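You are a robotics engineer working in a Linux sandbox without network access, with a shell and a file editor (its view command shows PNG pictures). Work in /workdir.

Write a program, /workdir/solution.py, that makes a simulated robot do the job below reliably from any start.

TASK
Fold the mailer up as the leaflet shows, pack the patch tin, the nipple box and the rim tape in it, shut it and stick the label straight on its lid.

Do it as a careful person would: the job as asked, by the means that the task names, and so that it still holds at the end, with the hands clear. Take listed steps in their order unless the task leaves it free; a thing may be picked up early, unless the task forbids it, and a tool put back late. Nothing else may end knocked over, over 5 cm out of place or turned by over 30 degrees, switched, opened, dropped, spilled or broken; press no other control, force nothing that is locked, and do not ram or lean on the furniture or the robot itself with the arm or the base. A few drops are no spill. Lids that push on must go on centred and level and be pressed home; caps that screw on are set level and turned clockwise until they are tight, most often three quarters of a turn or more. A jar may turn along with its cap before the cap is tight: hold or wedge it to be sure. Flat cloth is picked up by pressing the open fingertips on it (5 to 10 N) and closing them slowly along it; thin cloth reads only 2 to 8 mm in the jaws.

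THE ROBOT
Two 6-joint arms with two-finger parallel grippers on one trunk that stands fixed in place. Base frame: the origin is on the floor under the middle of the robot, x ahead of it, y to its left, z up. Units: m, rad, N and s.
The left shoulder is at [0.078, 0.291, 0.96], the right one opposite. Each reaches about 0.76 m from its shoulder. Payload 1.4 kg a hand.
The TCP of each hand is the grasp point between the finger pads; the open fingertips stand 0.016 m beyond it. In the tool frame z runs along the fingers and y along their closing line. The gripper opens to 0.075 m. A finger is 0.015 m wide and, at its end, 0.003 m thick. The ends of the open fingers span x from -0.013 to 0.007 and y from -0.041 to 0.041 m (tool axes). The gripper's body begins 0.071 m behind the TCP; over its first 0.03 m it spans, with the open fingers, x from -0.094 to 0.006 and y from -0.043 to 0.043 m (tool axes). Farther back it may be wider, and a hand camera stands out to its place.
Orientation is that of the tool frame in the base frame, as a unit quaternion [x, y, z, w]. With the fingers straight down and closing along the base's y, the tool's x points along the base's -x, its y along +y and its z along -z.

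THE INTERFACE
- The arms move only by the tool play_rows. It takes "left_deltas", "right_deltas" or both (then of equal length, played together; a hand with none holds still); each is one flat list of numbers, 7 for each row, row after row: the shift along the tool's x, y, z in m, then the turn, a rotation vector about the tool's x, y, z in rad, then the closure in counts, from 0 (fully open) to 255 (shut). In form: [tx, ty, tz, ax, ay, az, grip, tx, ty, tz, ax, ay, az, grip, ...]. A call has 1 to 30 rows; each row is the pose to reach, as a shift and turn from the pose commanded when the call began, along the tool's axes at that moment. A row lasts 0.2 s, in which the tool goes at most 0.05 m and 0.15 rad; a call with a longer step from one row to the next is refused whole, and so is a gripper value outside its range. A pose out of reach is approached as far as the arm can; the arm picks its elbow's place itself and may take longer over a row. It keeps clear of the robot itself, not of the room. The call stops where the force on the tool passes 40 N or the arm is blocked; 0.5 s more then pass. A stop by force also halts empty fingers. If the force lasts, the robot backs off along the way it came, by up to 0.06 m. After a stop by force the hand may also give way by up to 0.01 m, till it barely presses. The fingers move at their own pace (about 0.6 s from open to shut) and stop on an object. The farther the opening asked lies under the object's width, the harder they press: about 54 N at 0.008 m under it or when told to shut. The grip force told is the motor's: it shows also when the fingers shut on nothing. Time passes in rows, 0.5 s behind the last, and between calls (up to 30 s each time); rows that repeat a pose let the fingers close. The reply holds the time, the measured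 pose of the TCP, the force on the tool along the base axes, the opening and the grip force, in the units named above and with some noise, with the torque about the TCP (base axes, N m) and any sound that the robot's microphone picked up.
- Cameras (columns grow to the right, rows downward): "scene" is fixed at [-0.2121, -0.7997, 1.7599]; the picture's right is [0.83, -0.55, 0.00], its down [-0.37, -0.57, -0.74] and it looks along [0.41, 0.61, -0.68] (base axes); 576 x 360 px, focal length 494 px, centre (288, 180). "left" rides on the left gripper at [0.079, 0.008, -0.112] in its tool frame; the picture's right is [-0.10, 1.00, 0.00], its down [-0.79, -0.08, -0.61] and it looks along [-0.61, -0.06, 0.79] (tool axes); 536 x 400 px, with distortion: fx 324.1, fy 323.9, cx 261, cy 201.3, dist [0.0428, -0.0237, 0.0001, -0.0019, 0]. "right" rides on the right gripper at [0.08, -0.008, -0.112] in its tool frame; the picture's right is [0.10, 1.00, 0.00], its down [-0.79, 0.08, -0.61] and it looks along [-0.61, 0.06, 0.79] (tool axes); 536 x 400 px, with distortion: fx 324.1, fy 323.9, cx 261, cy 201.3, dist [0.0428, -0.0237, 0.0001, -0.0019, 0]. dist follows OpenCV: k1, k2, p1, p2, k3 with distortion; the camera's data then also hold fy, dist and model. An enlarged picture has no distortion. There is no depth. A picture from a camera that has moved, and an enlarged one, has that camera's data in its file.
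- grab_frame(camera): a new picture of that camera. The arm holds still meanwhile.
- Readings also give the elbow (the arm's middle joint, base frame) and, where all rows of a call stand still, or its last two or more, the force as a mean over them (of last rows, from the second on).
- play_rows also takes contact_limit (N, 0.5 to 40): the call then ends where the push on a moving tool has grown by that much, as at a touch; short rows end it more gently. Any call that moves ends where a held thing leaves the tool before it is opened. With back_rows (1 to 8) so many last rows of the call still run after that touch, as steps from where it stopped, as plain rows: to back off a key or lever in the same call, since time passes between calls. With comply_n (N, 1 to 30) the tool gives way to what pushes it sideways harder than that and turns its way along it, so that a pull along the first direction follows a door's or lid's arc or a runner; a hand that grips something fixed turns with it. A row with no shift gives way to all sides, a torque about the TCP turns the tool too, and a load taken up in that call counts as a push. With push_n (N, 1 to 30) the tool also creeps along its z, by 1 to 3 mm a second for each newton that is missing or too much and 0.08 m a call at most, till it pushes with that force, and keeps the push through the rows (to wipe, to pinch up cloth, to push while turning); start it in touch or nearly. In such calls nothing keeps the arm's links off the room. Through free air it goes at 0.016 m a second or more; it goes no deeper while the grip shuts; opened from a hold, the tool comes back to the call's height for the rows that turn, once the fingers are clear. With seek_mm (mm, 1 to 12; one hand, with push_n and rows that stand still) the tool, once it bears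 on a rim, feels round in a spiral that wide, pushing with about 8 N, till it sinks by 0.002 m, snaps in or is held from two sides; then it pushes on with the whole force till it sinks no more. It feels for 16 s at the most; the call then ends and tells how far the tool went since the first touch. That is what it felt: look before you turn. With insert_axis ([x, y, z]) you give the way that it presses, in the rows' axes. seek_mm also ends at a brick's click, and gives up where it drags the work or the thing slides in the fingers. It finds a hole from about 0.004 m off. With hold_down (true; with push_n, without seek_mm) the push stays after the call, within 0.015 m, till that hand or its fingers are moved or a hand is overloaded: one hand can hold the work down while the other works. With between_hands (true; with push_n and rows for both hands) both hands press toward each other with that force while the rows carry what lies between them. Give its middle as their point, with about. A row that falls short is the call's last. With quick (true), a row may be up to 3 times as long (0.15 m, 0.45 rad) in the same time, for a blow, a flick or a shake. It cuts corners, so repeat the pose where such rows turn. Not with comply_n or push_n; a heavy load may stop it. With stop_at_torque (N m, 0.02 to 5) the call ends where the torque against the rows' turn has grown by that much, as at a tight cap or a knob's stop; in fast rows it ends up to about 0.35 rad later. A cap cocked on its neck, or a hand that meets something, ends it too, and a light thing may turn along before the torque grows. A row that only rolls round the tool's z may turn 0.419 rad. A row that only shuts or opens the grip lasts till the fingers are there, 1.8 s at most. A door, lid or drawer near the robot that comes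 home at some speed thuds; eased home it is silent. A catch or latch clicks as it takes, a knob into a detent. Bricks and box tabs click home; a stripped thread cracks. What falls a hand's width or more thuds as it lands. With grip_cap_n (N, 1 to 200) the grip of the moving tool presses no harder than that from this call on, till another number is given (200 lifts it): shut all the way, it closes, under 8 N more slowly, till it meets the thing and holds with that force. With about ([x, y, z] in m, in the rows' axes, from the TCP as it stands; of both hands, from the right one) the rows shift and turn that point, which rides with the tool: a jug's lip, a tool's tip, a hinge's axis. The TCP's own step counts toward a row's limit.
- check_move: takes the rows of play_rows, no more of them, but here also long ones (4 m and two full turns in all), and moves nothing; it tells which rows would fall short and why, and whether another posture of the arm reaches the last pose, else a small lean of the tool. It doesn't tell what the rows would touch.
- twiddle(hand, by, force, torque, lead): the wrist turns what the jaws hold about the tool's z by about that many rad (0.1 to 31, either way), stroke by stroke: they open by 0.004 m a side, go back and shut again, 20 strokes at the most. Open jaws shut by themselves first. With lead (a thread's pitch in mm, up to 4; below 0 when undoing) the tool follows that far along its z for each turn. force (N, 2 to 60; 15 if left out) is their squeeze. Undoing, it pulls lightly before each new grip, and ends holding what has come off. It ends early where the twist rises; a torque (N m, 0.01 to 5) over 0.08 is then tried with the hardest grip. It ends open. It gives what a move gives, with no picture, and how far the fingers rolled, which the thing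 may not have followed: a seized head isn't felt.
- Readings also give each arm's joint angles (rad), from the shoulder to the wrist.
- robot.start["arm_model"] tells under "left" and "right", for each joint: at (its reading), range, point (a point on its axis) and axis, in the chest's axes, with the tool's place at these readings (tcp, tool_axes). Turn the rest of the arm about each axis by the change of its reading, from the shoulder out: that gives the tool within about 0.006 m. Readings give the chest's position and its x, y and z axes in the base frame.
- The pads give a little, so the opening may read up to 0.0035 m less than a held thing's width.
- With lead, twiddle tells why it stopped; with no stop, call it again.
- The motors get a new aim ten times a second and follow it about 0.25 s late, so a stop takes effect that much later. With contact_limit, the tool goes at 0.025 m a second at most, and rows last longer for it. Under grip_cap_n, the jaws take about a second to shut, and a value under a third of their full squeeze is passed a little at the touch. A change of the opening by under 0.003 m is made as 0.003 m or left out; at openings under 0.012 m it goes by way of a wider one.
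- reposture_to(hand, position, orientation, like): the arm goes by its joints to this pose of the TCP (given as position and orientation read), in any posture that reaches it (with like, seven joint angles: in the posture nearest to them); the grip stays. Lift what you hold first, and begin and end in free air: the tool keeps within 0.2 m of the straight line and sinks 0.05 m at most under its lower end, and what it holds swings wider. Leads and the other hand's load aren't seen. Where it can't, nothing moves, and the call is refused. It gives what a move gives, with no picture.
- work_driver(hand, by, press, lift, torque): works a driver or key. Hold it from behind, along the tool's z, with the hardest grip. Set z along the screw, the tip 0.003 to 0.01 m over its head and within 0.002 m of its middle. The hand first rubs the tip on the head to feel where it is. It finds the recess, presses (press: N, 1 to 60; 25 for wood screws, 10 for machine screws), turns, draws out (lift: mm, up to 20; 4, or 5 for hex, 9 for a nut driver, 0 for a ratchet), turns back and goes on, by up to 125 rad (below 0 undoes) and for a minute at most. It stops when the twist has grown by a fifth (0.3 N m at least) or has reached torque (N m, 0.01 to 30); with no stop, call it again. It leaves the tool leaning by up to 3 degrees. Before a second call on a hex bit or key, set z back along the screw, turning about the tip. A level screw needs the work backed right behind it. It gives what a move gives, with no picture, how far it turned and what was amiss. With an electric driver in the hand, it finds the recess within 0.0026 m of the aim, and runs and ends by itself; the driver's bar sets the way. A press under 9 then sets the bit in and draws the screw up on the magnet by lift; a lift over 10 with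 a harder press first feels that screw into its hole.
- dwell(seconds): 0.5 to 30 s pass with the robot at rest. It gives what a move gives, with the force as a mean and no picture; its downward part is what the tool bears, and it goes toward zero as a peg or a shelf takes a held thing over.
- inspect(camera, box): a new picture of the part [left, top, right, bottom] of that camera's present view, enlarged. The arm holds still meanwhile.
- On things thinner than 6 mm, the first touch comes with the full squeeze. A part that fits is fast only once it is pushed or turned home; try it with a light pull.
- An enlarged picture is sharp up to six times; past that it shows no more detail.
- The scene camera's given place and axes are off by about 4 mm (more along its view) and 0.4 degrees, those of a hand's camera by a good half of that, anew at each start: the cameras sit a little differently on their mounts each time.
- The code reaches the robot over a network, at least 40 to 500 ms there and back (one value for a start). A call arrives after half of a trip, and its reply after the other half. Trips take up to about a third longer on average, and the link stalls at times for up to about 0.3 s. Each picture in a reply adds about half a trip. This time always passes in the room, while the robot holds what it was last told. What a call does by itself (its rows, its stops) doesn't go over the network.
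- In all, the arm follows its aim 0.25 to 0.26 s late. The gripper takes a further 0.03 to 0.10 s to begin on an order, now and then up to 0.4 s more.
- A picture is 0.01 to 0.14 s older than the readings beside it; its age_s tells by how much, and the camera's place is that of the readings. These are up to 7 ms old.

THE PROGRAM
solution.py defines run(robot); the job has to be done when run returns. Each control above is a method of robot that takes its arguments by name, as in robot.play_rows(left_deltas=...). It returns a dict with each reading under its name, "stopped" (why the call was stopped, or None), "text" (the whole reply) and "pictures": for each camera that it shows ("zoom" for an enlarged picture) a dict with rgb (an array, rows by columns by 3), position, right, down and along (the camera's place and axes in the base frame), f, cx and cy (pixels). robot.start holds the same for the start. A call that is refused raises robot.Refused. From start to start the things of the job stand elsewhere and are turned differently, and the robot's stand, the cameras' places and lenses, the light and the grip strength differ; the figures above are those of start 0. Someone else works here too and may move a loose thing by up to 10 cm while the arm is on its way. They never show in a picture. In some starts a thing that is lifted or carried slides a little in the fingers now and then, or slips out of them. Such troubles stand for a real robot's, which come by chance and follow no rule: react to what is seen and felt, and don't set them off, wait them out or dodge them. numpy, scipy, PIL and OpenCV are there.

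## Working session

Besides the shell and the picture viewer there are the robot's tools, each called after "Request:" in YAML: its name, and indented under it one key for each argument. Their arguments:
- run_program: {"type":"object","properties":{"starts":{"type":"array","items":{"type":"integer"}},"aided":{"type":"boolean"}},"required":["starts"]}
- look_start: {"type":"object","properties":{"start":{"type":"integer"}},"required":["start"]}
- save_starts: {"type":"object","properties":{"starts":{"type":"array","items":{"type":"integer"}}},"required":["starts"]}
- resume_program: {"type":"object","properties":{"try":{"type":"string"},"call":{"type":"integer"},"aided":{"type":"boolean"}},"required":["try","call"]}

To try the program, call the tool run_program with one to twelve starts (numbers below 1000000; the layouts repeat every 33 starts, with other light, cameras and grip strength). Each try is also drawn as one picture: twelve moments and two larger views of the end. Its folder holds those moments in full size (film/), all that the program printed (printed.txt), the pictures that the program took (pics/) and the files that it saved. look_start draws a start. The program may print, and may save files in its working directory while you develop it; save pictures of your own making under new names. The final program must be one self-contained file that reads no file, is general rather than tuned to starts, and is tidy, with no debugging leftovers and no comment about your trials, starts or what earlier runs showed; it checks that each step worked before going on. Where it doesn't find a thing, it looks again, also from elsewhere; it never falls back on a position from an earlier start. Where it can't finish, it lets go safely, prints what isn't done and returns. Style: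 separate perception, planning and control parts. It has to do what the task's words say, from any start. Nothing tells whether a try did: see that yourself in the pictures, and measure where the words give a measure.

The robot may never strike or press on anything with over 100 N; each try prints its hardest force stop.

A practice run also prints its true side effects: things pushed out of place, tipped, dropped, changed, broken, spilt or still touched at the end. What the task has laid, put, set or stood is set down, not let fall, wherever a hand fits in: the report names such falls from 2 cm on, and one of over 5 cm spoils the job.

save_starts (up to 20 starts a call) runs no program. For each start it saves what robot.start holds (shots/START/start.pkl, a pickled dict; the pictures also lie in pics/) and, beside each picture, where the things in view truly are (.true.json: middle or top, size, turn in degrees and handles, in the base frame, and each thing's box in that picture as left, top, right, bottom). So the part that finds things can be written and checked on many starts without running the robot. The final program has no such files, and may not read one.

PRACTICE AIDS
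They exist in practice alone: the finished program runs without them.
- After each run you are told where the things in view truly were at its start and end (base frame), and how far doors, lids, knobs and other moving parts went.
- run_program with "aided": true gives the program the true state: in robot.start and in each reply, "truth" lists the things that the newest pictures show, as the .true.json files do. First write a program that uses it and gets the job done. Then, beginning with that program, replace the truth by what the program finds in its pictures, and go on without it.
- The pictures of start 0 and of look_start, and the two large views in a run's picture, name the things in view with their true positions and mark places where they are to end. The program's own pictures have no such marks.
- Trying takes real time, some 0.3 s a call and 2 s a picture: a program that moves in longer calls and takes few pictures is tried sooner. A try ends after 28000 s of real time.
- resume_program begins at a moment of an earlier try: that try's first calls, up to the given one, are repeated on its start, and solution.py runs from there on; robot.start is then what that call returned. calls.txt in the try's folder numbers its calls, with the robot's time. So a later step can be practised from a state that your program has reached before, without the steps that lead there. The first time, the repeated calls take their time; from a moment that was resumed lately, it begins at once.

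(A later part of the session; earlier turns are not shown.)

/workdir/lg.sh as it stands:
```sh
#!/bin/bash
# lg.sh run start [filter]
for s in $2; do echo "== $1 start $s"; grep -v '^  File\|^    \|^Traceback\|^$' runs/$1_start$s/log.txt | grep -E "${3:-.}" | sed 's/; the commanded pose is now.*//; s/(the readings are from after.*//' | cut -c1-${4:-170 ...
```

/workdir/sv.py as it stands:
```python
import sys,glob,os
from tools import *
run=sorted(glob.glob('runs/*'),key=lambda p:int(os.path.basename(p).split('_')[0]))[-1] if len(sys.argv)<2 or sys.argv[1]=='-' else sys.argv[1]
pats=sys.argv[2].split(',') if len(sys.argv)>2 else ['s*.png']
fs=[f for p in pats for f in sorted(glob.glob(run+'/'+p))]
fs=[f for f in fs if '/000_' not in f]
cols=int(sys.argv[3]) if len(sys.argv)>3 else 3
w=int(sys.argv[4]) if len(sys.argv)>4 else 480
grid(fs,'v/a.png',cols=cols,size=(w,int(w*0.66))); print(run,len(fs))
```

```bash
cd /workdir && cat p/j_job.py p/c_model.py && python3 sv.py runs/082_start6 's*_k*.png' 3 1500
```

```text
# ---------------------------------------------------------------- the job

class Bench:
    """What is known of the bench, and the moves and looks that all steps share."""

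    def __init__(self, robot):
        self.rig = Rig(robot)
        self.eyes = Eyes(self.rig)
        self.space = Space(TABLE)
        self.planner = Planner(self.space, self.rig.arms)
        self.mailer = self.label = self.holder = None
        self.firm, self.spares = {}, spares()

    def others(self, arm):
        other = self.rig.other(arm)
        return arm_points(other, other.aim_q, other.opening)

    def obstacles(self):
        return np.vstack([self.space.fixed()] + ([self.mailer.points()] if self.mailer else []))

    def go(self, arm, T, opening=None):
        """Takes a hand through free air to a pose."""
        legs = self.space.route(arm, arm.solve(T), max(arm.opening, opening or 0), self.obstacles(), self.others(arm))
        self.rig.swing(arm, legs, opening)

    def rest(self, arm, high=False):
        """Takes a hand out of the way: high up, or to where it sees the mailer."""
        eye = self.eyes.wide.T[:3, 3]
        T = rest_pose(arm, eye, MIDDLE) if high else watch_pose(self.space, arm, eye, self.mailer)
        distance, angle = gap(arm.aim, T)
        if distance > 0.03 or angle > 0.1:
            self.go(arm, T)
        self.rig.realign(arm)
        if arm.opening < 0.045:
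            self.rig.grip(arm, OPEN)

    def rest_both(self, high=False):
        for arm in sorted(self.rig.arms, key=lambda arm: arm.aim[2, 3] + arm.sign * arm.aim[1, 3]):
            self.rest(arm, high)

    def track(self):
        views = [self.eyes.scene(self.mailer.points(), 0.04)] + [self.eyes.hand(arm) for arm in self.rig.arms]
        return Track(self.mailer, views, self.firm)

    def look(self, *worked):
        """Measures the mailer anew; `worked` are the creases that were bent since the last look."""
        lost = False
        for _ in range(4):
            self.rest_both(lost)
            track, guess = self.track(), self.mailer
            mailer = track.shape(CREASES if lost else worked)
            lost = track.share(PANELS) < 0.33
            if not lost:
                self.mailer = mailer
                if gap(mailer.T, guess.T)[0] < 0.035:
                    return
        raise Trouble("the mailer is lost from sight")

    def confirm(self):
        """Makes sure that the mailer still lies where it was seen."""
        distance, angle = gap(self.track().fit.mailer.T, self.mailer.T)
        if distance > 0.012 or angle > 0.12:
            raise Trouble("the mailer has been moved")

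    def seek_blank(self):
        """The flat blank as the scene camera sees it, and that view. Failing its own, a hand's view tells it where to look."""
        for arm in (None, *self.rig.arms):
            blank = Mailer(find_blank(self.eyes.hand(arm) if arm else self.eyes.scene(MIDDLE, 0.04)))
            wide = self.eyes.scene(blank.points(), 0.04)
            fit = Fit(blank, [wide], doubts(0.03, 4), (25, 16, 10, 6, 4, 3, 2, 2))
            if fit.found.sum() > 0.4 * fit.expected.sum():
                return fit.mailer, wide
        raise Trouble("the mailer's blank is not in sight")

    def calibrate(self, blank):
        """Finds both arms' errors from how the hands see the blank in many postures; gives the blank's true pose."""
        arms, T = self.rig.arms, blank.T
        sightings, fingertips = {arm: [] for arm in arms}, {}
        for arm in arms:
            tips = []
            for viewpoint in survey_poses(self.space, arm, blank.T, self.others(arm), 7):
                self.go(arm, viewpoint, OPEN)
                view = self.eyes.hand(arm)
                seen = sight_blank(view, blank.bent({}, T), len(sightings[arm]) < 3)
                tips.append(sight_fingertips(view, arm.mount))
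                fingertips[arm] = np.ma.median(np.ma.masked_invalid(tips), 0).filled(np.nan)
                if seen:
                    sightings[arm].append((view, *seen))
                    T = adjust(arms, sightings, fingertips, T)
            self.rest(arm, True)
        return T if all(len(found) > 3 for found in sightings.values()) else None

    def survey(self):
        """Finds the blank and, from how the cameras see it, the errors of both arms and of the scene camera."""
        self.rest_both(True)
        blank, _ = self.seek_blank()
        for _ in range(3):
            before, T = blank.T, self.calibrate(blank)
            blank, wide = self.seek_blank()
            if T is not None and gap(before, blank.T)[0] < 0.004:
                self.mailer = Mailer(T)
                self.space.front = self.mailer.points()[:, 0].min()
                return self.eyes.correct_scene(wide, Fit(self.mailer, [wide], doubts(), (20, 14, 9, 6, 4, 3, 2, 2)).cameras[0])
            for arm in self.rig.arms:
                arm.errors = arm.usual_errors()
        raise Trouble("the hands' cameras do not make the blank out")

    def scout(self):
        """Looks over both sides of the table for the spares, the label and what else must not be touched."""
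        views, found = [], {name: [] for name in PATTERNS}
        for arm in self.rig.arms:
            middle = vec(0.44, 0.35 * arm.sign, TABLE)
            side = [self.eyes.scene(middle + grid((-0.24, 0.24), (-0.27, 0.27), (0, 0.1)).T)]
            for y in (0.24, 0.4, 0.58):
                self.go(arm, scout_pose(self.space, arm, vec(0.42, y * arm.sign, TABLE), self.obstacles(), self.others(arm)), OPEN)
                side.append(self.eyes.hand(arm))
            self.rest(arm, True)
            for (name, pattern), view in itertools.product(PATTERNS.items(), side):
                T, score = pattern.find([view], pattern.area(middle, (0.24, 0.28)))
                found[name] += [(score + (view is not side[0]), T)] * int(score > SURE)
            views += side
        self.scouted = views  # dev
        for name, candidates in found.items():
            print("scout", name, [(T[:2, 3] * 1000, round(float(score), 2)) for score, T in candidates])  # dev
            if candidates:
                self.note(name, max(candidates, key=lambda pair: pair[0])[1])
        driver = find_driver(views)
        if driver is not None:
            self.space.things["driver"] = driver_points(driver)
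        for name in PATTERNS:
            if not found[name]:
                self.locate(name, pose(self.row().mean(0)) if name in self.spares and len(self.row()) else None)
        self.space.things["tray"] = tray_points(self.row())

    def row(self):
        """The places of the spares that have been seen."""
        return np.array([spare.T[:3, 3] for spare in self.spares.values() if spare.T is not None])

    def note(self, name, top):
        """Takes note of where the top of a spare or the label was seen."""
        if name == "label":
            self.label, self.space.things["feeder"] = top, feeder_points(top)
        else:
            self.spares[name].lies(top)
            self.space.things[name] = self.spares[name].points()

    def overlook(self, target, slant=(0, 0), arm=None):
        """The view of a hand that goes above the target."""
        arm = arm or max(self.rig.arms, key=lambda arm: arm.sign * target[1])
        if self.holder is None:
            self.rest(self.rig.other(arm))
        self.go(arm, overlook_pose(self.space, arm, target, slant, self.obstacles(), self.others(arm)), OPEN)
        return self.eyes.hand(arm)

    def haunts(self, pattern, last):
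        """Where to look for a thing: where it was, where the scene camera suggests, in the mailer, and all over the table."""
        if last is not None:
            yield last[:3, 3]
        self.rest_both(high=True)
        yield pattern.find([self.eyes.scene()], pattern.area((0.45, 0), (0.27, 0.6)))[0][:3, 3]
        yield self.mailer.T[:3, 3]
        yield from grid((0.3, 0.52), (-0.4, -0.15, 0.15, 0.4), [TABLE]).T

    def locate(self, name, last):
        """Finds a spare or the label from close above; as shiny things glare, from more than one side if need be."""
        pattern = PATTERNS[name]
        for spot in self.haunts(pattern, last):
            for slant in ((0, 0), (0.35, 0), (0.1, 0.3), (0.1, -0.3)):
                view = self.overlook(vec(*spot[:2], pattern.height), slant)
                view.hide(self.mailer.raised(), 0.002)
                T, score = pattern.find([view], pattern.area(spot, 0.16))
                keepview(view, "locate"); print("locate", name, T[:2, 3] * 1000, "%.0f %.2f" % (heading(T), score))  # dev
                if score > SURE and norm((T[:3, 3] - spot)[:2]) < 0.05:
                    return self.note(name, T)
                spot = T[:3, 3] if score > SURE else spot
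        raise Trouble(f"the {name} is not in sight")

# ---------------------------------------------------------------- model of the mailer
# Its frame: x to its right, y to its back, z up, from the middle of the base panel.
# A panel's frame: x from its crease outward, y out of its inner face, z along the crease.

CARD = 3 * MM
SIDES = (1, -1)


class Panel:
    def __init__(self, parent, crease, outward, outline):
        self.parent = parent
        out = vec(*outward, 0)
        self.flat = pose(vec(*crease, 0) * MM, np.stack([out, EZ, np.cross(out, EZ)], 1))
        shape = apply(inv(self.flat), vec(*np.array(outline).T, 0) * MM)[:, [0, 2]]
        self.shape = shape if cv2.contourArea(shape.astype(np.float32) * 1000, True) > 0 else shape[::-1]
        self.length, self.low, self.high = shape[:, 0].max(), shape[:, 1].min(), shape[:, 1].max()
        face = grid(np.arange(shape[:, 0].min() + 0.008, self.length, 0.012), np.arange(self.low + 0.008, self.high, 0.012)).T
        self.points = self.lift(np.vstack([rim_points(self.shape, 0.008)[0], face[inside(self.shape, face)]]))

    @staticmethod
    def lift(points, height=0.0):
        return vec(points[..., 0], height, points[..., 1])


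def cut_blank():
    """The die line in mm. Panels at the sides are named with their side: 1 right, -1 left."""
    def whole(half):
        return half + [(-x, y) for x, y in half[::-1] if x]

    panels = {
        "base": Panel(None, (0, 0), (1, 0), whole([(88.2, -56.5), (88.2, 56.5)])),
        "front": Panel("base", (0, -56.5), (0, -1),
                       whole([(84.8, -56.5), (84.8, -129.2), (11, -129.2), (9.3, -123.4), (5.3, -119.5), (0, -118.2)])),
        "back": Panel("base", (0, 56.5), (0, 1), whole([(84.8, 56.5), (84.8, 129.2)])),
        "lid": Panel("back", (0, 129.2), (0, 1), whole([(76.6, 129.2), (76.6, 237.5)])),
        "flap": Panel("lid", (0, 237.5), (0, 1),
                      whole([(71.9, 237.5), (71.9, 283), (70.5, 291), (65.4, 299), (58, 303.8), (50, 305.3)]))}
    ear = [(84.8, 60), (132, 60), (136, 64), (136, 111), (111, 125.2), (84.8, 127)]
    wing = [(76.6, 131.8), (87, 133.3), (94.2, 135.8), (107.5, 143), (117.5, 151.6), (129.2, 164.2), (139.5, 178.3),
            (139.5, 209.5), (76.6, 231.5)]
    strips = {"outer": [(88.2, 56.4), (93, 57.7), (161.3, 57.7)], "top": [(161.3, 53.5), (168, 53.3)],
              "inner": [(168, 53.3), (237, 50.5), (237, 41), (239.5, 38.5), (239.5, 21), (237, 18.5)]}
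    for side in SIDES:
        for wall, end in (("front", -1), ("back", 1)):
            panels[wall + " ear", side] = Panel(wall, (84.8 * side, 88 * end), (side, 0), np.array(ear) * [side, end])
        panels["wing", side] = Panel("lid", (76.6 * side, 194), (side, 0), np.array(wing) * [side, 1])
        parent = "base"
        for name, half in strips.items():
            outline = np.array(half + [(x, -y) for x, y in half[::-1]]) * [side, 1]
            panels[name, side] = Panel(parent, (half[0][0] * side, 0), (side, 0), outline)
            parent = name, side
    return panels


PANELS = cut_blank()
CREASES = list(PANELS)[1:]
SLOT = np.array([(78.6, 18.5), (78.6, 41), (83.4, 41), (83.4, 18.5)]) * MM
LINKS = {name: inv(PANELS[PANELS[name].parent].flat) @ PANELS[name].flat for name in CREASES}


class Mailer:
    """The mailer's pose and fold angles."""

    def __init__(self, T, angles=None):
        self.T = T
        self.angles = angles or dict.fromkeys(CREASES, 0.0)

    def __getitem__(self, name):
        return self.angles[name]

    def bent(self, changes, T=None):
        return Mailer(self.T if T is None else T, {**self.angles, **changes})

    def frames(self):
        frames = {"base": self.T @ PANELS["base"].flat}
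        for name in CREASES:
            frames[name] = frames[PANELS[name].parent] @ LINKS[name] @ turn(EZ, self.angles[name])
        return frames

    def frame(self, name):
        if name == "base":
            return self.T @ PANELS["base"].flat
        return self.crease(name) @ turn(EZ, self.angles[name])

    def crease(self, name):
        """The panel's frame as if it were not folded."""
        return self.frame(PANELS[name].parent) @ LINKS[name]

    def points(self):
        return self.parted([])[1]

    def parted(self, names):
        """Points on these panels, and points on all others."""
        points = {name: apply(frame, PANELS[name].points) for name, frame in self.frames().items()}
        return [np.vstack([np.zeros((0, 3))] + [P for name, P in points.items() if (name in names) == which]) for which in (True, False)]

    def raised(self):
        """The corners of each panel but the base."""
        return [apply(frame, Panel.lift(PANELS[name].shape)) for name, frame in self.frames().items() if name != "base"]


def finished(side):
    """The angles of a side whose tabs are in their slots."""
    return {("front ear", side): 90, ("back ear", side): 90, ("outer", side): 90, ("top", side): 80, ("inner", side): 100}


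SHUT = {"lid": 90, "flap": 90, ("wing", 1): 90, ("wing", -1): 90}
SQUARE = np.array([(1, 1), (-1, 1), (-1, -1), (1, -1)]) / 2
PACKING_ROOM = np.array([(72, 58), (-72, 58), (-72, -49), (72, -49)]) * MM


def sprung(angle):
    """The angle to which a crease springs back from its deepest fold."""
    return max(0.0, 0.65 * angle - 9)


def kind(name):
    return name if isinstance(name, str) else name[0]


# ---------------------------------------------------------------- model of the spares

class Spare:
    """A thing to pack. Its frame T stands under its middle, with x along its length.
    Its slot is a place in the mailer, where the jaws hold it along the mailer's x, turned by `spin` from its own x."""

    def __init__(self, name, size, slot, spin, nudge=0):
        self.name, self.size, self.slot, self.spin, self.nudge = name, np.array(size) * MM, shift(*np.array(slot) * MM, CARD / 2), spin, nudge * MM
        self.round = size[0] == size[1]
        angle = np.arange(0, 360, 15)
        self.outline = (vec(cosd(angle), sind(angle)) if self.round else np.array([(1, 1), (-1, 1), (-1, -1), (1, -1)])) * self.size[:2] / 2
        self.T = None

    @property
    def top(self):
        return self.T @ shift(z=self.size[2])

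    def lies(self, top):
        self.T = top @ shift(z=-self.size[2])

    def points(self):
        rim = rim_points(self.outline, 0.008)[0]
        return apply(self.T, np.vstack([vec(*(share * rim).T, z) for share, z in ((1, 0.004), (1, self.size[2]), (0.5, self.size[2]))]))


def spares():
    things = [Spare("rim tape", (52, 52, 16), (27, 26), 0, -5), Spare("nipple box", (58, 40, 17), (24, -23), 0, -5),
              Spare("patch tin", (70, 42, 16), (-41, 4), 90)]
    return {spare.name: spare for spare in things}


def tray_points(row):
    """Points on the rim of the tray, from where the spares lie on it."""
    along = np.linalg.svd(row - row.mean(0))[2][0]
    return apply(pose(row.mean(0), axes(EZ, along)), vec(*rim_points(SQUARE * (0.24, 0.12), 0.01)[0].T, 0.008))


# ---------------------------------------------------------------- model of the label and its feeder
# The label's frame: x to its right, y to the top of its text, z out of its face. It bends between thirds of its sides.

LABEL = np.array([100, 92]) * MM
THIRD = LABEL / 3


def bent_corner(side, roll, tilt):
    """The frame of a front corner of the label when its side is raised by `roll` and its front by `tilt`."""
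    return shift(side * THIRD[0] / 2) @ turn(EY, -side * roll) @ shift(0, -THIRD[1] / 2) @ turn(EX, -tilt)


def feeder_points(label):
    """Points on the feeder and its lip, from the pose of the label on it."""
    lip = grid(np.linspace(-0.052, 0.052, 27), (-0.0305, -0.026), (-0.002, 0)).T
    return np.vstack([block_points(label @ shift(0, 0.0365, -0.075), (0.12, 0.118, 0.075), 0.01), apply(label, lip)])


def driver_points(foot):
    """Points on the driver in its holder, and on the rim of the wheel that stands beyond it."""
    angle = np.arange(0, 360, 10)
    rim = foot + vec(0, np.sign(foot[1]) * 0.255 + 0.19 * cosd(angle), 0.2 + 0.19 * sind(angle))
    return np.vstack([block_points(pose(foot), (0.03, 0.03, 0.122)), block_points(pose(foot), (0.075, 0.075, 0.015), 0.025), rim - 0.02 * EX, rim + 0.02 * EX])


def label_place(mailer):
    """Where the label belongs on the shut lid."""
    return mailer.T @ shift(0.012, 0, PANELS["back"].length + CARD / 2)
runs/082_start6 6
```

View /workdir/v/a.png

```text
read_image /workdir/v/a.png failed: ret.returncode=1, ret.stderr=b'convert: the picture is 4500x1980 pixels; each side may be at most 4096\n'
```

```bash
cd /workdir && python3 sv.py runs/082_start6 's*_k*.png' 3 520
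```

```text
runs/082_start6 6
```

View /workdir/v/a.png

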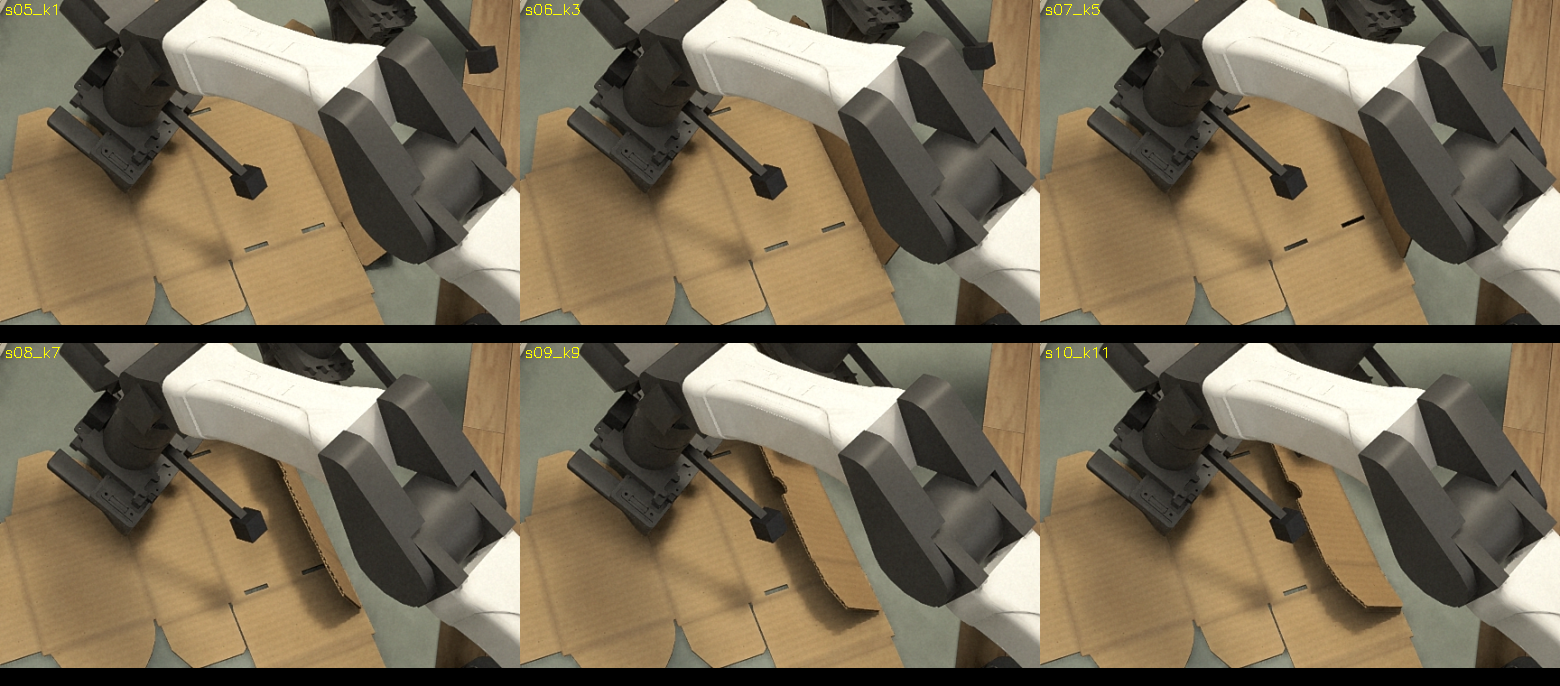

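```bash
cd /workdir && cat cl.sh; ./cl.sh 079 10 '== turn_ears' 210
```

```text
#!/bin/bash
# compact log: cl.sh run start from-regex [width]
./lg.sh $1 "$2" . 400 | sed -n "/${3:-.}/,\$p" | grep -v '^scout\|^misfit\|^driver\|^TROUBLE stopped' | sed -E 's/ room ([0-9]+)/ r\1/g; s/(at [0-9]+)\.[0-9],(-?[0-9]+)\.[0-9],(-?[0-9]+)\.[0-9]/\1,\2,\3/; s/: true//; s/stopped: stopped in //; s/the force on the tool passed its limit at/F/; s/ (o|t|i|w|fe|be)[LR]=-?[0-9]( |$)/ /g; s/ (o|t|i|w|fe|be)[LR]=-?[0-9]( |$)/ /g; s/, /,/g; s/ +/ /g' | cut -c1-${4:-150}
== turn_ears_in
sweep left beL [0.0,-29,-18,-18,-2,-13,-11] r8 | right base [0.167,-0.001,89,-1,-0.36] r22 
 [234] wait front=84 back=78 feR=-11 feL=-11 beL=143 at 331,9,9 
[243] t=601 s18: at 322,6,9 front=83 back=77 flap=3 feR=-11 feL=-10 beL=86 0.81 
sweep right beR [0.0,34,-19,-146,-3,-6,-12] r12 | left base [-0.062,0.032,0.0,43,0.063] r5 
 [253] wait front=84 back=80 feR=-11 beR=146 feL=-11 beL=82 at 331,9,9 
[262] t=651 s20: at 323,7,9 front=83 back=81 flap=4 feR=-10 beR=88 feL=-10 beL=87 0.79 
lead left front [0.819,-5,0.003] r23 at 370,20,0 
[281] t=688 s21: at 367,21,-0 front=85 back=77 lid=-4 flap=5 feR=-12 beR=87 feL=-10 beL=87 0.80 
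sweep left feL [0.0,-29,14,21,-9,-12,-54] r7 | right base [0.07,-0.01,1,19,0.939] r16 
 [293] wait front=84 back=75 feR=-11 beR=83 feL=143 beL=82 at 376,24,0 
[302] t=739 s23: at 367,20,-0 front=82 back=77 lid=-3 feR=-11 beR=87 feL=83 beL=86 0.77 
sweep right feR [0.0,33,-5,-149,0.448,4,0.272] r10 | left base [-0.133,-0.01,85,-21,0.118] r23 
 [313] wait front=83 feR=143 beR=83 feL=82 beL=82 at 376,24,0 
[322] t=788 s25: at 366,20,-0 front=81 back=76 feR=87 beR=86 feL=82 beL=86 0.71 
== roll_sides
roll right iR [0.005,11,0.266] r16 | left front [0.063,-0.114,0.296] r16 at 366,20,-0 
 [341] before front=83 feR=89 beR=89 oR=88 feL=82 beL=82 at 382,37,3 
[356] t=859 s27: at 367,25,-0 front=89 back=76 feR=88 beR=86 oR=45 tR=13 iR=12 feL=86 beL=86 0.76 WRONG 
roll right iR [0.016,23,0.567] r10 | left beL [0.772,39,-1] r8 
 [378] before front=86 feR=90 beR=90 oR=90 tR=98 iR=59 feL=82 beL=87 at 376,32,-0 
 [381] row 4 (right hand): the force on the tool changed by as much as was asked; the commanded pose now lies on the row's line,as far along as the tool got
 [381] r tip [ 74.1 -14.1 28. ] aim-at [0. 0. 0.] F [ 3.6 -2.9 6. ] w 18.0 sq 42
 [382] slid0.009 front=86 feR=89 beR=90 oR=89 tR=83 iR=86 feL=82 beL=88 at 376,35,-0 
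 [386] row 4 (right hand): the force on the tool changed by as much as was asked; the commanded pose now lies on the row's line,as far along as the tool got
 [386] r tip [ 75.2 -14.7 28. ] aim-at [0. 0. 0.] F [ 1.1 -0.1 7.3] w 9.4 sq 22
 [387] slid0.008 back=91 feR=90 beR=90 oR=90 tR=70 iR=110 feL=82 beL=89 at 378,37,-1 
 [391] row 4 (right hand): the force on the tool changed by as much as was asked; the commanded pose now lies on the row's line,as far along as the tool got
 [391] TEXT heard: click,click
 [391] r tip [ 81.4 -15. 23.3] aim-at [0. 0. 0.] F [-2.2 1.7 2.5] w 9.1 sq 14
 [392] slid0.007 front=88 feR=90 beR=90 oR=90 tR=81 iR=99 feL=82 beL=88 at 376,33,-0 
[405] t=948 s32: at 385,20,1 front=86 back=92 flap=4 feR=88 beR=86 oR=89 tR=69 iR=69 feL=87 beL=88 0.68 WRONG tR=81 iR=98
lead left front [0.284,17,0.438] r18 at 395,-60,0 
 [414] TEXT left hand out of reach,approached as far as the arm can: row 4 (row 4: the arm would meet the other arm; short by 0.008 m and 0.0 rad)
TROUBLE out of reach
[426] t=1007 s33: at 348,-0,-14 front=86 back=91 feL=87 beL=87 0.68 
lead left front [0.515,-3,0.998] r22 at 395,-60,0 
 [434] TEXT left hand out of reach,approached as far as the arm can: row 6 (row 6: the arm would meet the other arm; short by 0.012 m and 0.035 rad)
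TROUBLE out of reach
[441] t=1055 s34: at 347,-24,-13 front=88 back=91 feL=86 beL=87 0.69 
lead left front [0.476,2,0.226] r24 at 395,-60,0 
 [450] TEXT left hand out of reach,approached as far as the arm can: row 4 (row 4: the arm would meet the other arm; short by 0.007 m and 0.035 rad)
TROUBLE out of reach
[457] t=1104 s35: at 350,-35,-13 front=88 back=92 feL=84 beL=87 0.68 
roll left iL [0.004,-32,-0.872] r5 | right oR [-0.018,45,0.688] r8 at 350,-35,-13 
 [486] before feR=90 beR=90 oR=90 tR=82 iR=99 feL=90 beL=90 oL=89 tL=98 iL=59 at 359,-39,-12 
 [489] row 4 (left hand): the force on the tool changed by as much as was asked; the commanded pose now lies on the row's line,as far along as the tool got
 [489] l tip [-73.2 15.9 28.7] aim-at [0. 0. 0.] F [-3.6 -1.8 4.6] w 17.3 sq 40
 [490] slid0.009 feR=90 beR=90 oR=90 tR=82 iR=99 feL=90 beL=90 oL=90 tL=79 iL=91 at 360,-40,-12 
 [494] TEXT heard: click,click
 [494] l tip [-82.5 12.9 22.3] aim-at [-0.9 -8.7 -6.2] F [-0.5 -4.7 13.3] w 9.4 sq 8
 [495] slid0.008 feR=90 beR=90 oR=90 tR=81 iR=99 feL=90 beL=90 oL=90 tL=82 iL=99 at 358,-35,-11 
[508] t=1198 s39: at 357,-36,-12 front=87 back=91 feL=81 beL=89 oL=90 tL=71 iL=72 0.64 WRONG tL=82 feL=90
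== pack
locate rim tape [ 258.3 -286.3] 0 0.64
transfer left None [202,0.0,41,4,-10] r13 
TROUBLE the left hand finds no free way to [ 0.3 -0.3 0.8]
[515] t=1214 s41: at 358,-37,-12 0.68 
locate rim tape [ 258. -286.8] 0 0.65
transfer right None [346,0.0,41,4,-9] r12 
 [524] in front=89 feR=90 oR=90 tR=81 iR=99 feL=90 tL=82 at 367,-32,-11 
still rim tape [(array([1.6,0.6]),0.74),(array([1.5,4.2]),0.87)]
 [530] picked r tip [265.3 -45.4 11.9] aim-at [ 3.3 -8. -2.4] F [-0.1 0.7 1. ] w 51.8 sq 12
 [539] set r tip [26. 26.6 14.9] aim-at [ 2.2 -11.9 -10.4] F [ 1.2 -1.1 2.5] w 51.6 sq 12
 [540] set front=89 back=89 feR=90 oR=90 tR=81 iR=99 beL=90 oL=90 iL=98 at 367,-32,-11 
[546] t=1269 s45: at 358,-37,-12 0.69 
locate rim tape [374.3 -67. ] 0 0.69
locate nipple box [ 255.7 -410.7] 167 0.27
locate nipple box [ 242.8 -359.6] 165 0.82
transfer right None [305,0.003,16,-0.083,-4] r8 
 [559] in feR=90 oR=90 tR=81 iR=99 feL=90 oL=90 tL=82 at 367,-32,-11 
still nipple box [(array([10. ,-1.7]),0.27),(array([-0.7, 6.7]),0.75)]
 [565] picked r tip [337.2 -44.2 7.9] aim-at [ 2.9 -7.3 -1.5] F [-0.7 -0.4 -1.4] w 57.1 sq 12
 [574] set r tip [ 22.9 -20.5 9.4] aim-at [ 3.3 -12. -7.6] F [0.4 0.2 0.7] w 57.1 sq 12
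 [575] set front=89 back=89 feR=90 oR=90 tR=81 iR=99 feL=90 oL=90 tL=82 iL=98 at 367,-32,-11 
[581] t=1333 s51: at 358,-36,-12 0.70 
locate nipple box [327.8 -53.5] 78 0.83
locate patch tin [ 228.9 -431.5] 174 0.39
locate patch tin [ 230.5 -433.2] 173 0.74
transfer right None [9,-0.0,24,-3,-0.368] r16 
 [593] in front=89 feL=90 beL=90 oL=90 tL=82 iL=98 at 367,-32,-11 
still patch tin [(array([-0.6,-3.7]),0.54),(array([ 0.3,10.7]),0.64)]
 [597] row 1 (right hand): F 54 N 
[602] t=1399 s56: at 358,-36,-12 0.65 
locate patch tin [ 228.4 -434.2] 173 0.37
locate patch tin [ 230.2 -434.7] 173 0.74
transfer right None [168,-0.001,28,-2,-0.134] r16 
 [612] in front=89 feL=90 beL=90 oL=90 tL=82 iL=98 at 367,-32,-11 
still patch tin [(array([-1.5,-5.9]),0.57),(array([ 0.4,11.1]),0.65)]
 [615] row 6 (right hand): F 47 N 
[620] t=1460 s60: at 357,-36,-12 0.68 
locate patch tin [ 224.4 -433.8] 173 0.34
locate patch tin [ 226.5 -434.5] 173 0.75
transfer right None [143,-0.0,29,-4,0.03] r16 
 [630] in front=89 feL=90 beL=90 oL=90 tL=82 iL=98 at 367,-32,-11 
still patch tin [(array([-1.7,-5.7]),0.59),(array([ 0.2,11.2]),0.65)]
 [637] picked r tip [415.7 -46. 11.1] aim-at [ 0. -4.2 1.4] F [-0.2 -1.2 1.4] w 69.8 sq 13
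 [646] set r tip [436.3 80.2 10.7] aim-at [-0.6 -4.9 -1.1] F [1.9 1. 1.5] w 69.8 sq 13
 [647] set front=89 feL=90 beL=90 oL=90 tL=82 iL=98 at 367,-32,-11 
[653] t=1542 s65: at 358,-36,-12 0.68 
locate patch tin [ 346.6 -475.4] -32 0.60
transfer right None [235,0.001,31,0.954,13] r11 
 [661] in front=89 feL=90 beL=90 oL=90 tL=82 iL=98 at 367,-32,-11 
still patch tin [(array([-0.2,-1.3]),0.61),(array([-0.7,14.6]),0.59)]
 [667] picked r tip [431.8 82.1 10. ] aim-at [-1. -4.4 -0.5] F [0.2 0.6 0.8] w 41.3 sq 12
 [676] set r tip [-39.1 6. 12.4] aim-at [-0.4 -8. -0.2] F [ 4. -2.4 6. ] w 41.3 sq 12
 [677] set front=89 back=89 oR=90 iR=99 feL=90 beL=90 oL=90 tL=82 iL=98 at 367,-32,-11 
[683] t=1595 s69: at 358,-36,-12 0.67 
locate patch tin [370.8 -0.2] -13 0.68
== crease_lid
lead right wR [0.312,-45,0.005] r16 | left front [0.038,39,0.491] r12 
[714] t=1655 s71: at 361,-36,-11 wR=54 0.71 
crimp right wR [0.0,-19,0.732] r16 | left front [0.057,5,0.688] r16 
 [736] wait front=90 wR=161 tR=81 feL=90 beL=90 oL=90 tL=82 iL=98 at 371,-31,-10 
[747] t=1713 s73: at 362,-35,-11 wR=91 0.70 
lead left wL [0.762,25,-0.194] r20 | right front [-0.044,-35,-0.576] r9 
[777] t=1772 s74: at 365,-36,-11 wR=91 wL=53 0.72 
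crimp left wL [0.0,19,-0.496] r16 | right front [-0.066,-4,-0.483] r8 
 [797] wait front=90 feR=90 wR=94 oR=90 tR=81 iR=99 wL=160 tL=82 at 379,-36,-11 
[808] t=1831 s76: at 370,-39,-11 wR=91 wL=94 0.69 
lead left front [0.65,14,0.311] r17 at 385,-130,-4 
[827] t=1889 s77: at 384,-125,-3 wR=91 wL=93 0.68 
lead left flap [0.363,-47,-0.758] r15 | right front [-0.036,-46,-0.478] r7 
 [850] wait front=90 lid=-7 flap=97 feR=90 wR=94 oR=90 tR=81 iR=99 wL=94 tL=82 at 402,-125,-4 
[863] t=1954 s79: at 389,-129,-4 flap=56 wR=91 wL=93 0.70 
== shut
locate label [295. 394.3] -108 0.75
tuck right lid [-0.003,5,0.413] r13 
 [908] wait front=89 lid=92 flap=88 feR=90 wR=94 tR=81 iR=99 feL=90 wL=94 tL=82 iL=98 at 400,-125,-4 
[914] t=2031 s82: at 389,-128,-4 lid=92 flap=90 wR=91 wL=93 0.68 
== stick_label
locate label [295.5 394.7] -108 0.80
peel left None [53,0.018,0.008,16,29,15,23,-0.455] r6 | right lid [101,0.117,-0.514] r16 
still label [(array([ 4.1,-3.5]),0.61),(array([ -5.8,-18.1]),0.38)]
 peeled true label [-531.4 -131.1 129.5] yaw -17.2 49 [0.814,0.908]
 laid true label [ 8.1 16.7 82.5] yaw 0.8 2 [0.803,0.825]
laid [-6.8 1.3 0. 0. 0. 89.6] 0.88
TROUBLE the left hand cannot reach [ 0.4 -0.1 0.9]
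robot)
<run_path>.Trouble: the mailer is lost from sight
```

```bash
cd /workdir; cat p/h_plan.py
```

```text
# ---------------------------------------------------------------- planning

MIDDLE = grid(np.linspace(0.22, 0.72, 9), np.linspace(-0.3, 0.35, 11), [TABLE]).T


def leaning(lean, toward, roll):
    """Tool orientations whose wrist leans from the vertical toward a heading, with the camera's side toward another."""
    up = vec(sind(lean) * cosd(toward), sind(lean) * sind(toward), cosd(lean))
    tilt = rot(unit(np.cross(EZ, up)) * np.radians(lean)[..., None])
    return tilt @ axes(-EZ, vec(cosd(roll), sind(roll), 0))


def hiding(arm, T, eye, points):
    """The share of the points that the arm hides from the eye, for each of its poses."""
    starts, ends = arm.linkage.bones(arm.solve(T))
    spine = np.concatenate([np.linspace(starts, ends, 5, axis=2).reshape(len(T), -1, 3), apply(T, grid((-0.05, 0.03), [0], (-0.1, -0.04)).T)], 1)
    return (norm(np.cross(spine[:, :, None] - eye, unit(points - eye))) < 0.055).any(1).mean(1)


def rest_pose(arm, eye, points):
    """A pose high up on the arm's own side in which it hides the least of these points from the eye."""
    x, y, lean = grid((0.2, 0.26, 0.32), (0.2, 0.3, 0.4, 0.5), (0, 30))
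    z, home = 0.99 + lean * 0.002, np.degrees(np.arctan2(arm.linkage.foot[1] - y * arm.sign, arm.linkage.foot[0] - x))
    T = pose(vec(x, y * arm.sign, z), leaning(lean, home, home))
    return T[np.argmin(hiding(arm, T, eye, points) + 9 * (arm.linkage.room(arm.solve(T)) < 0.08) + 0.2 * norm(vec(x - 0.24, y - 0.36, z - 0.99)))]


def watch_pose(space, arm, eye, mailer):
    """A pose at the mailer's side from which the hand sees it, out of the way of the other hand and of the eye."""
    x, y, z, lean, roll = grid((-0.15, -0.1, -0.05, 0), (0.19, 0.23, 0.27), (0.17, 0.21, 0.25), (0, 12, 24, 36), (-20, 0, 20))
    away, middle = np.degrees(np.arctan2(arm.sign * y, x - 0.01)), place(mailer.T, [0, 0.01, 0.05])
    T = pose(mailer.T[:3, 3] + vec(x, arm.sign * y, z), leaning(lean, away, away + roll))
    points, sight = mailer.points()[::4], place(inv(T), middle) - arm.mount[:3, 3]
    tight = np.maximum(0.025 - space.margin(arm, T, OPEN, np.vstack([space.fixed(), points])), 0)
    cost = 3 * hiding(arm, T, eye, points[::4]) + 3 * norm(unit(sight) - unit([-0.43, 0, 0.9])) + norm(sight) + np.abs(x + 0.07)
    return T[np.argmin(cost + 100 * tight + 10 * (0.13 - arm.sign * T[:, 1, 3]).clip(0))]


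def viewpoints(arm, target, distances, aside=30):
    """Hand poses from which its camera looks down at the target, and sees it so many degrees aside of the tool's z."""
    lean, toward, roll, distance = grid((10, 25, 40, 55), np.arange(0, 360, 30), np.arange(0, 360, 30), distances)
    R = leaning(lean, toward, roll)
    sight = R @ vec(-sind(aside), 0, cosd(aside))
    return pose(target - sight * distance[:, None] - R @ arm.mount[:3, 3], R)[sight[:, 2] < -0.72]


def overlook_pose(space, arm, target, slant, points, other):
    """A pose from which a hand looks down at the target; `slant` is the wished level part of its line of sight."""
    T = viewpoints(arm, target, (0.23, 0.28, 0.33), 23)
    sight = target - place(T, arm.mount[:3, 3])
    tight = (0.03 - space.margin(arm, T, OPEN, points, other=other, spare=0.015)).clip(0)
    return T[np.argmin(100 * tight + norm(unit(sight)[:, :2] - slant) + norm(sight) + 0.08 * np.abs(arm.solve(T) - arm.aim_q).max(1))]


def scout_pose(space, arm, target, points, other):
    """A high pose, not far out, from which a hand sees a strip of the table from its front to its back."""
    T = viewpoints(arm, target, (0.34, 0.39, 0.44), 21)
    hand = apply(T, np.vstack(hand_parts(OPEN)))
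    T = T[(hand[..., 2].min(1) > TABLE + 0.18) & (hand[..., 0].max(1) < 0.57) & (np.abs(hand[..., 1]).max(1) < 0.48)]
    T = T[space.margin(arm, T, OPEN, points, other=other, spare=0.015) > 0.03]
    sight = unit(target - place(T, arm.mount[:3, 3]))
    return T[np.argmin(norm(sight[:, :2]) + 0.6 * np.abs(T[:, 1, 1]) + 0.08 * np.abs(arm.solve(T) - arm.aim_q).max(1))]


def survey_poses(space, arm, blank, other, count):
    """Poses as unlike as may be from which a hand sees the flat blank, in the order of a short tour."""
    T = viewpoints(arm, place(blank, [0, 0.03, 0]), (0.27, 0.33))
    hand = apply(T, np.vstack(hand_parts(OPEN)))
    T = T[(hand[..., 2].min(1) > space.table + 0.11) & (hand[..., 0].max(1) < 0.64)]
    T = T[space.margin(arm, T, OPEN, space.fixed(), other=other) > 0.025]
    q = arm.solve(T)
    apart = norm((q[:, None] - q[None]) * [1, 1, 1, 1.2, 1.5, 0.6])
    chosen = [int(norm(q - arm.aim_q).argmin())]
    while len(chosen) < count:
        chosen.append(int(apart[chosen].min(0).argmax()))
    tours = [[chosen[0], *order] for order in itertools.permutations(chosen[1:])]
    return T[min(tours, key=lambda tour: np.abs(np.diff(q[tour + chosen[:1]], axis=0)).max(1).sum())]
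```

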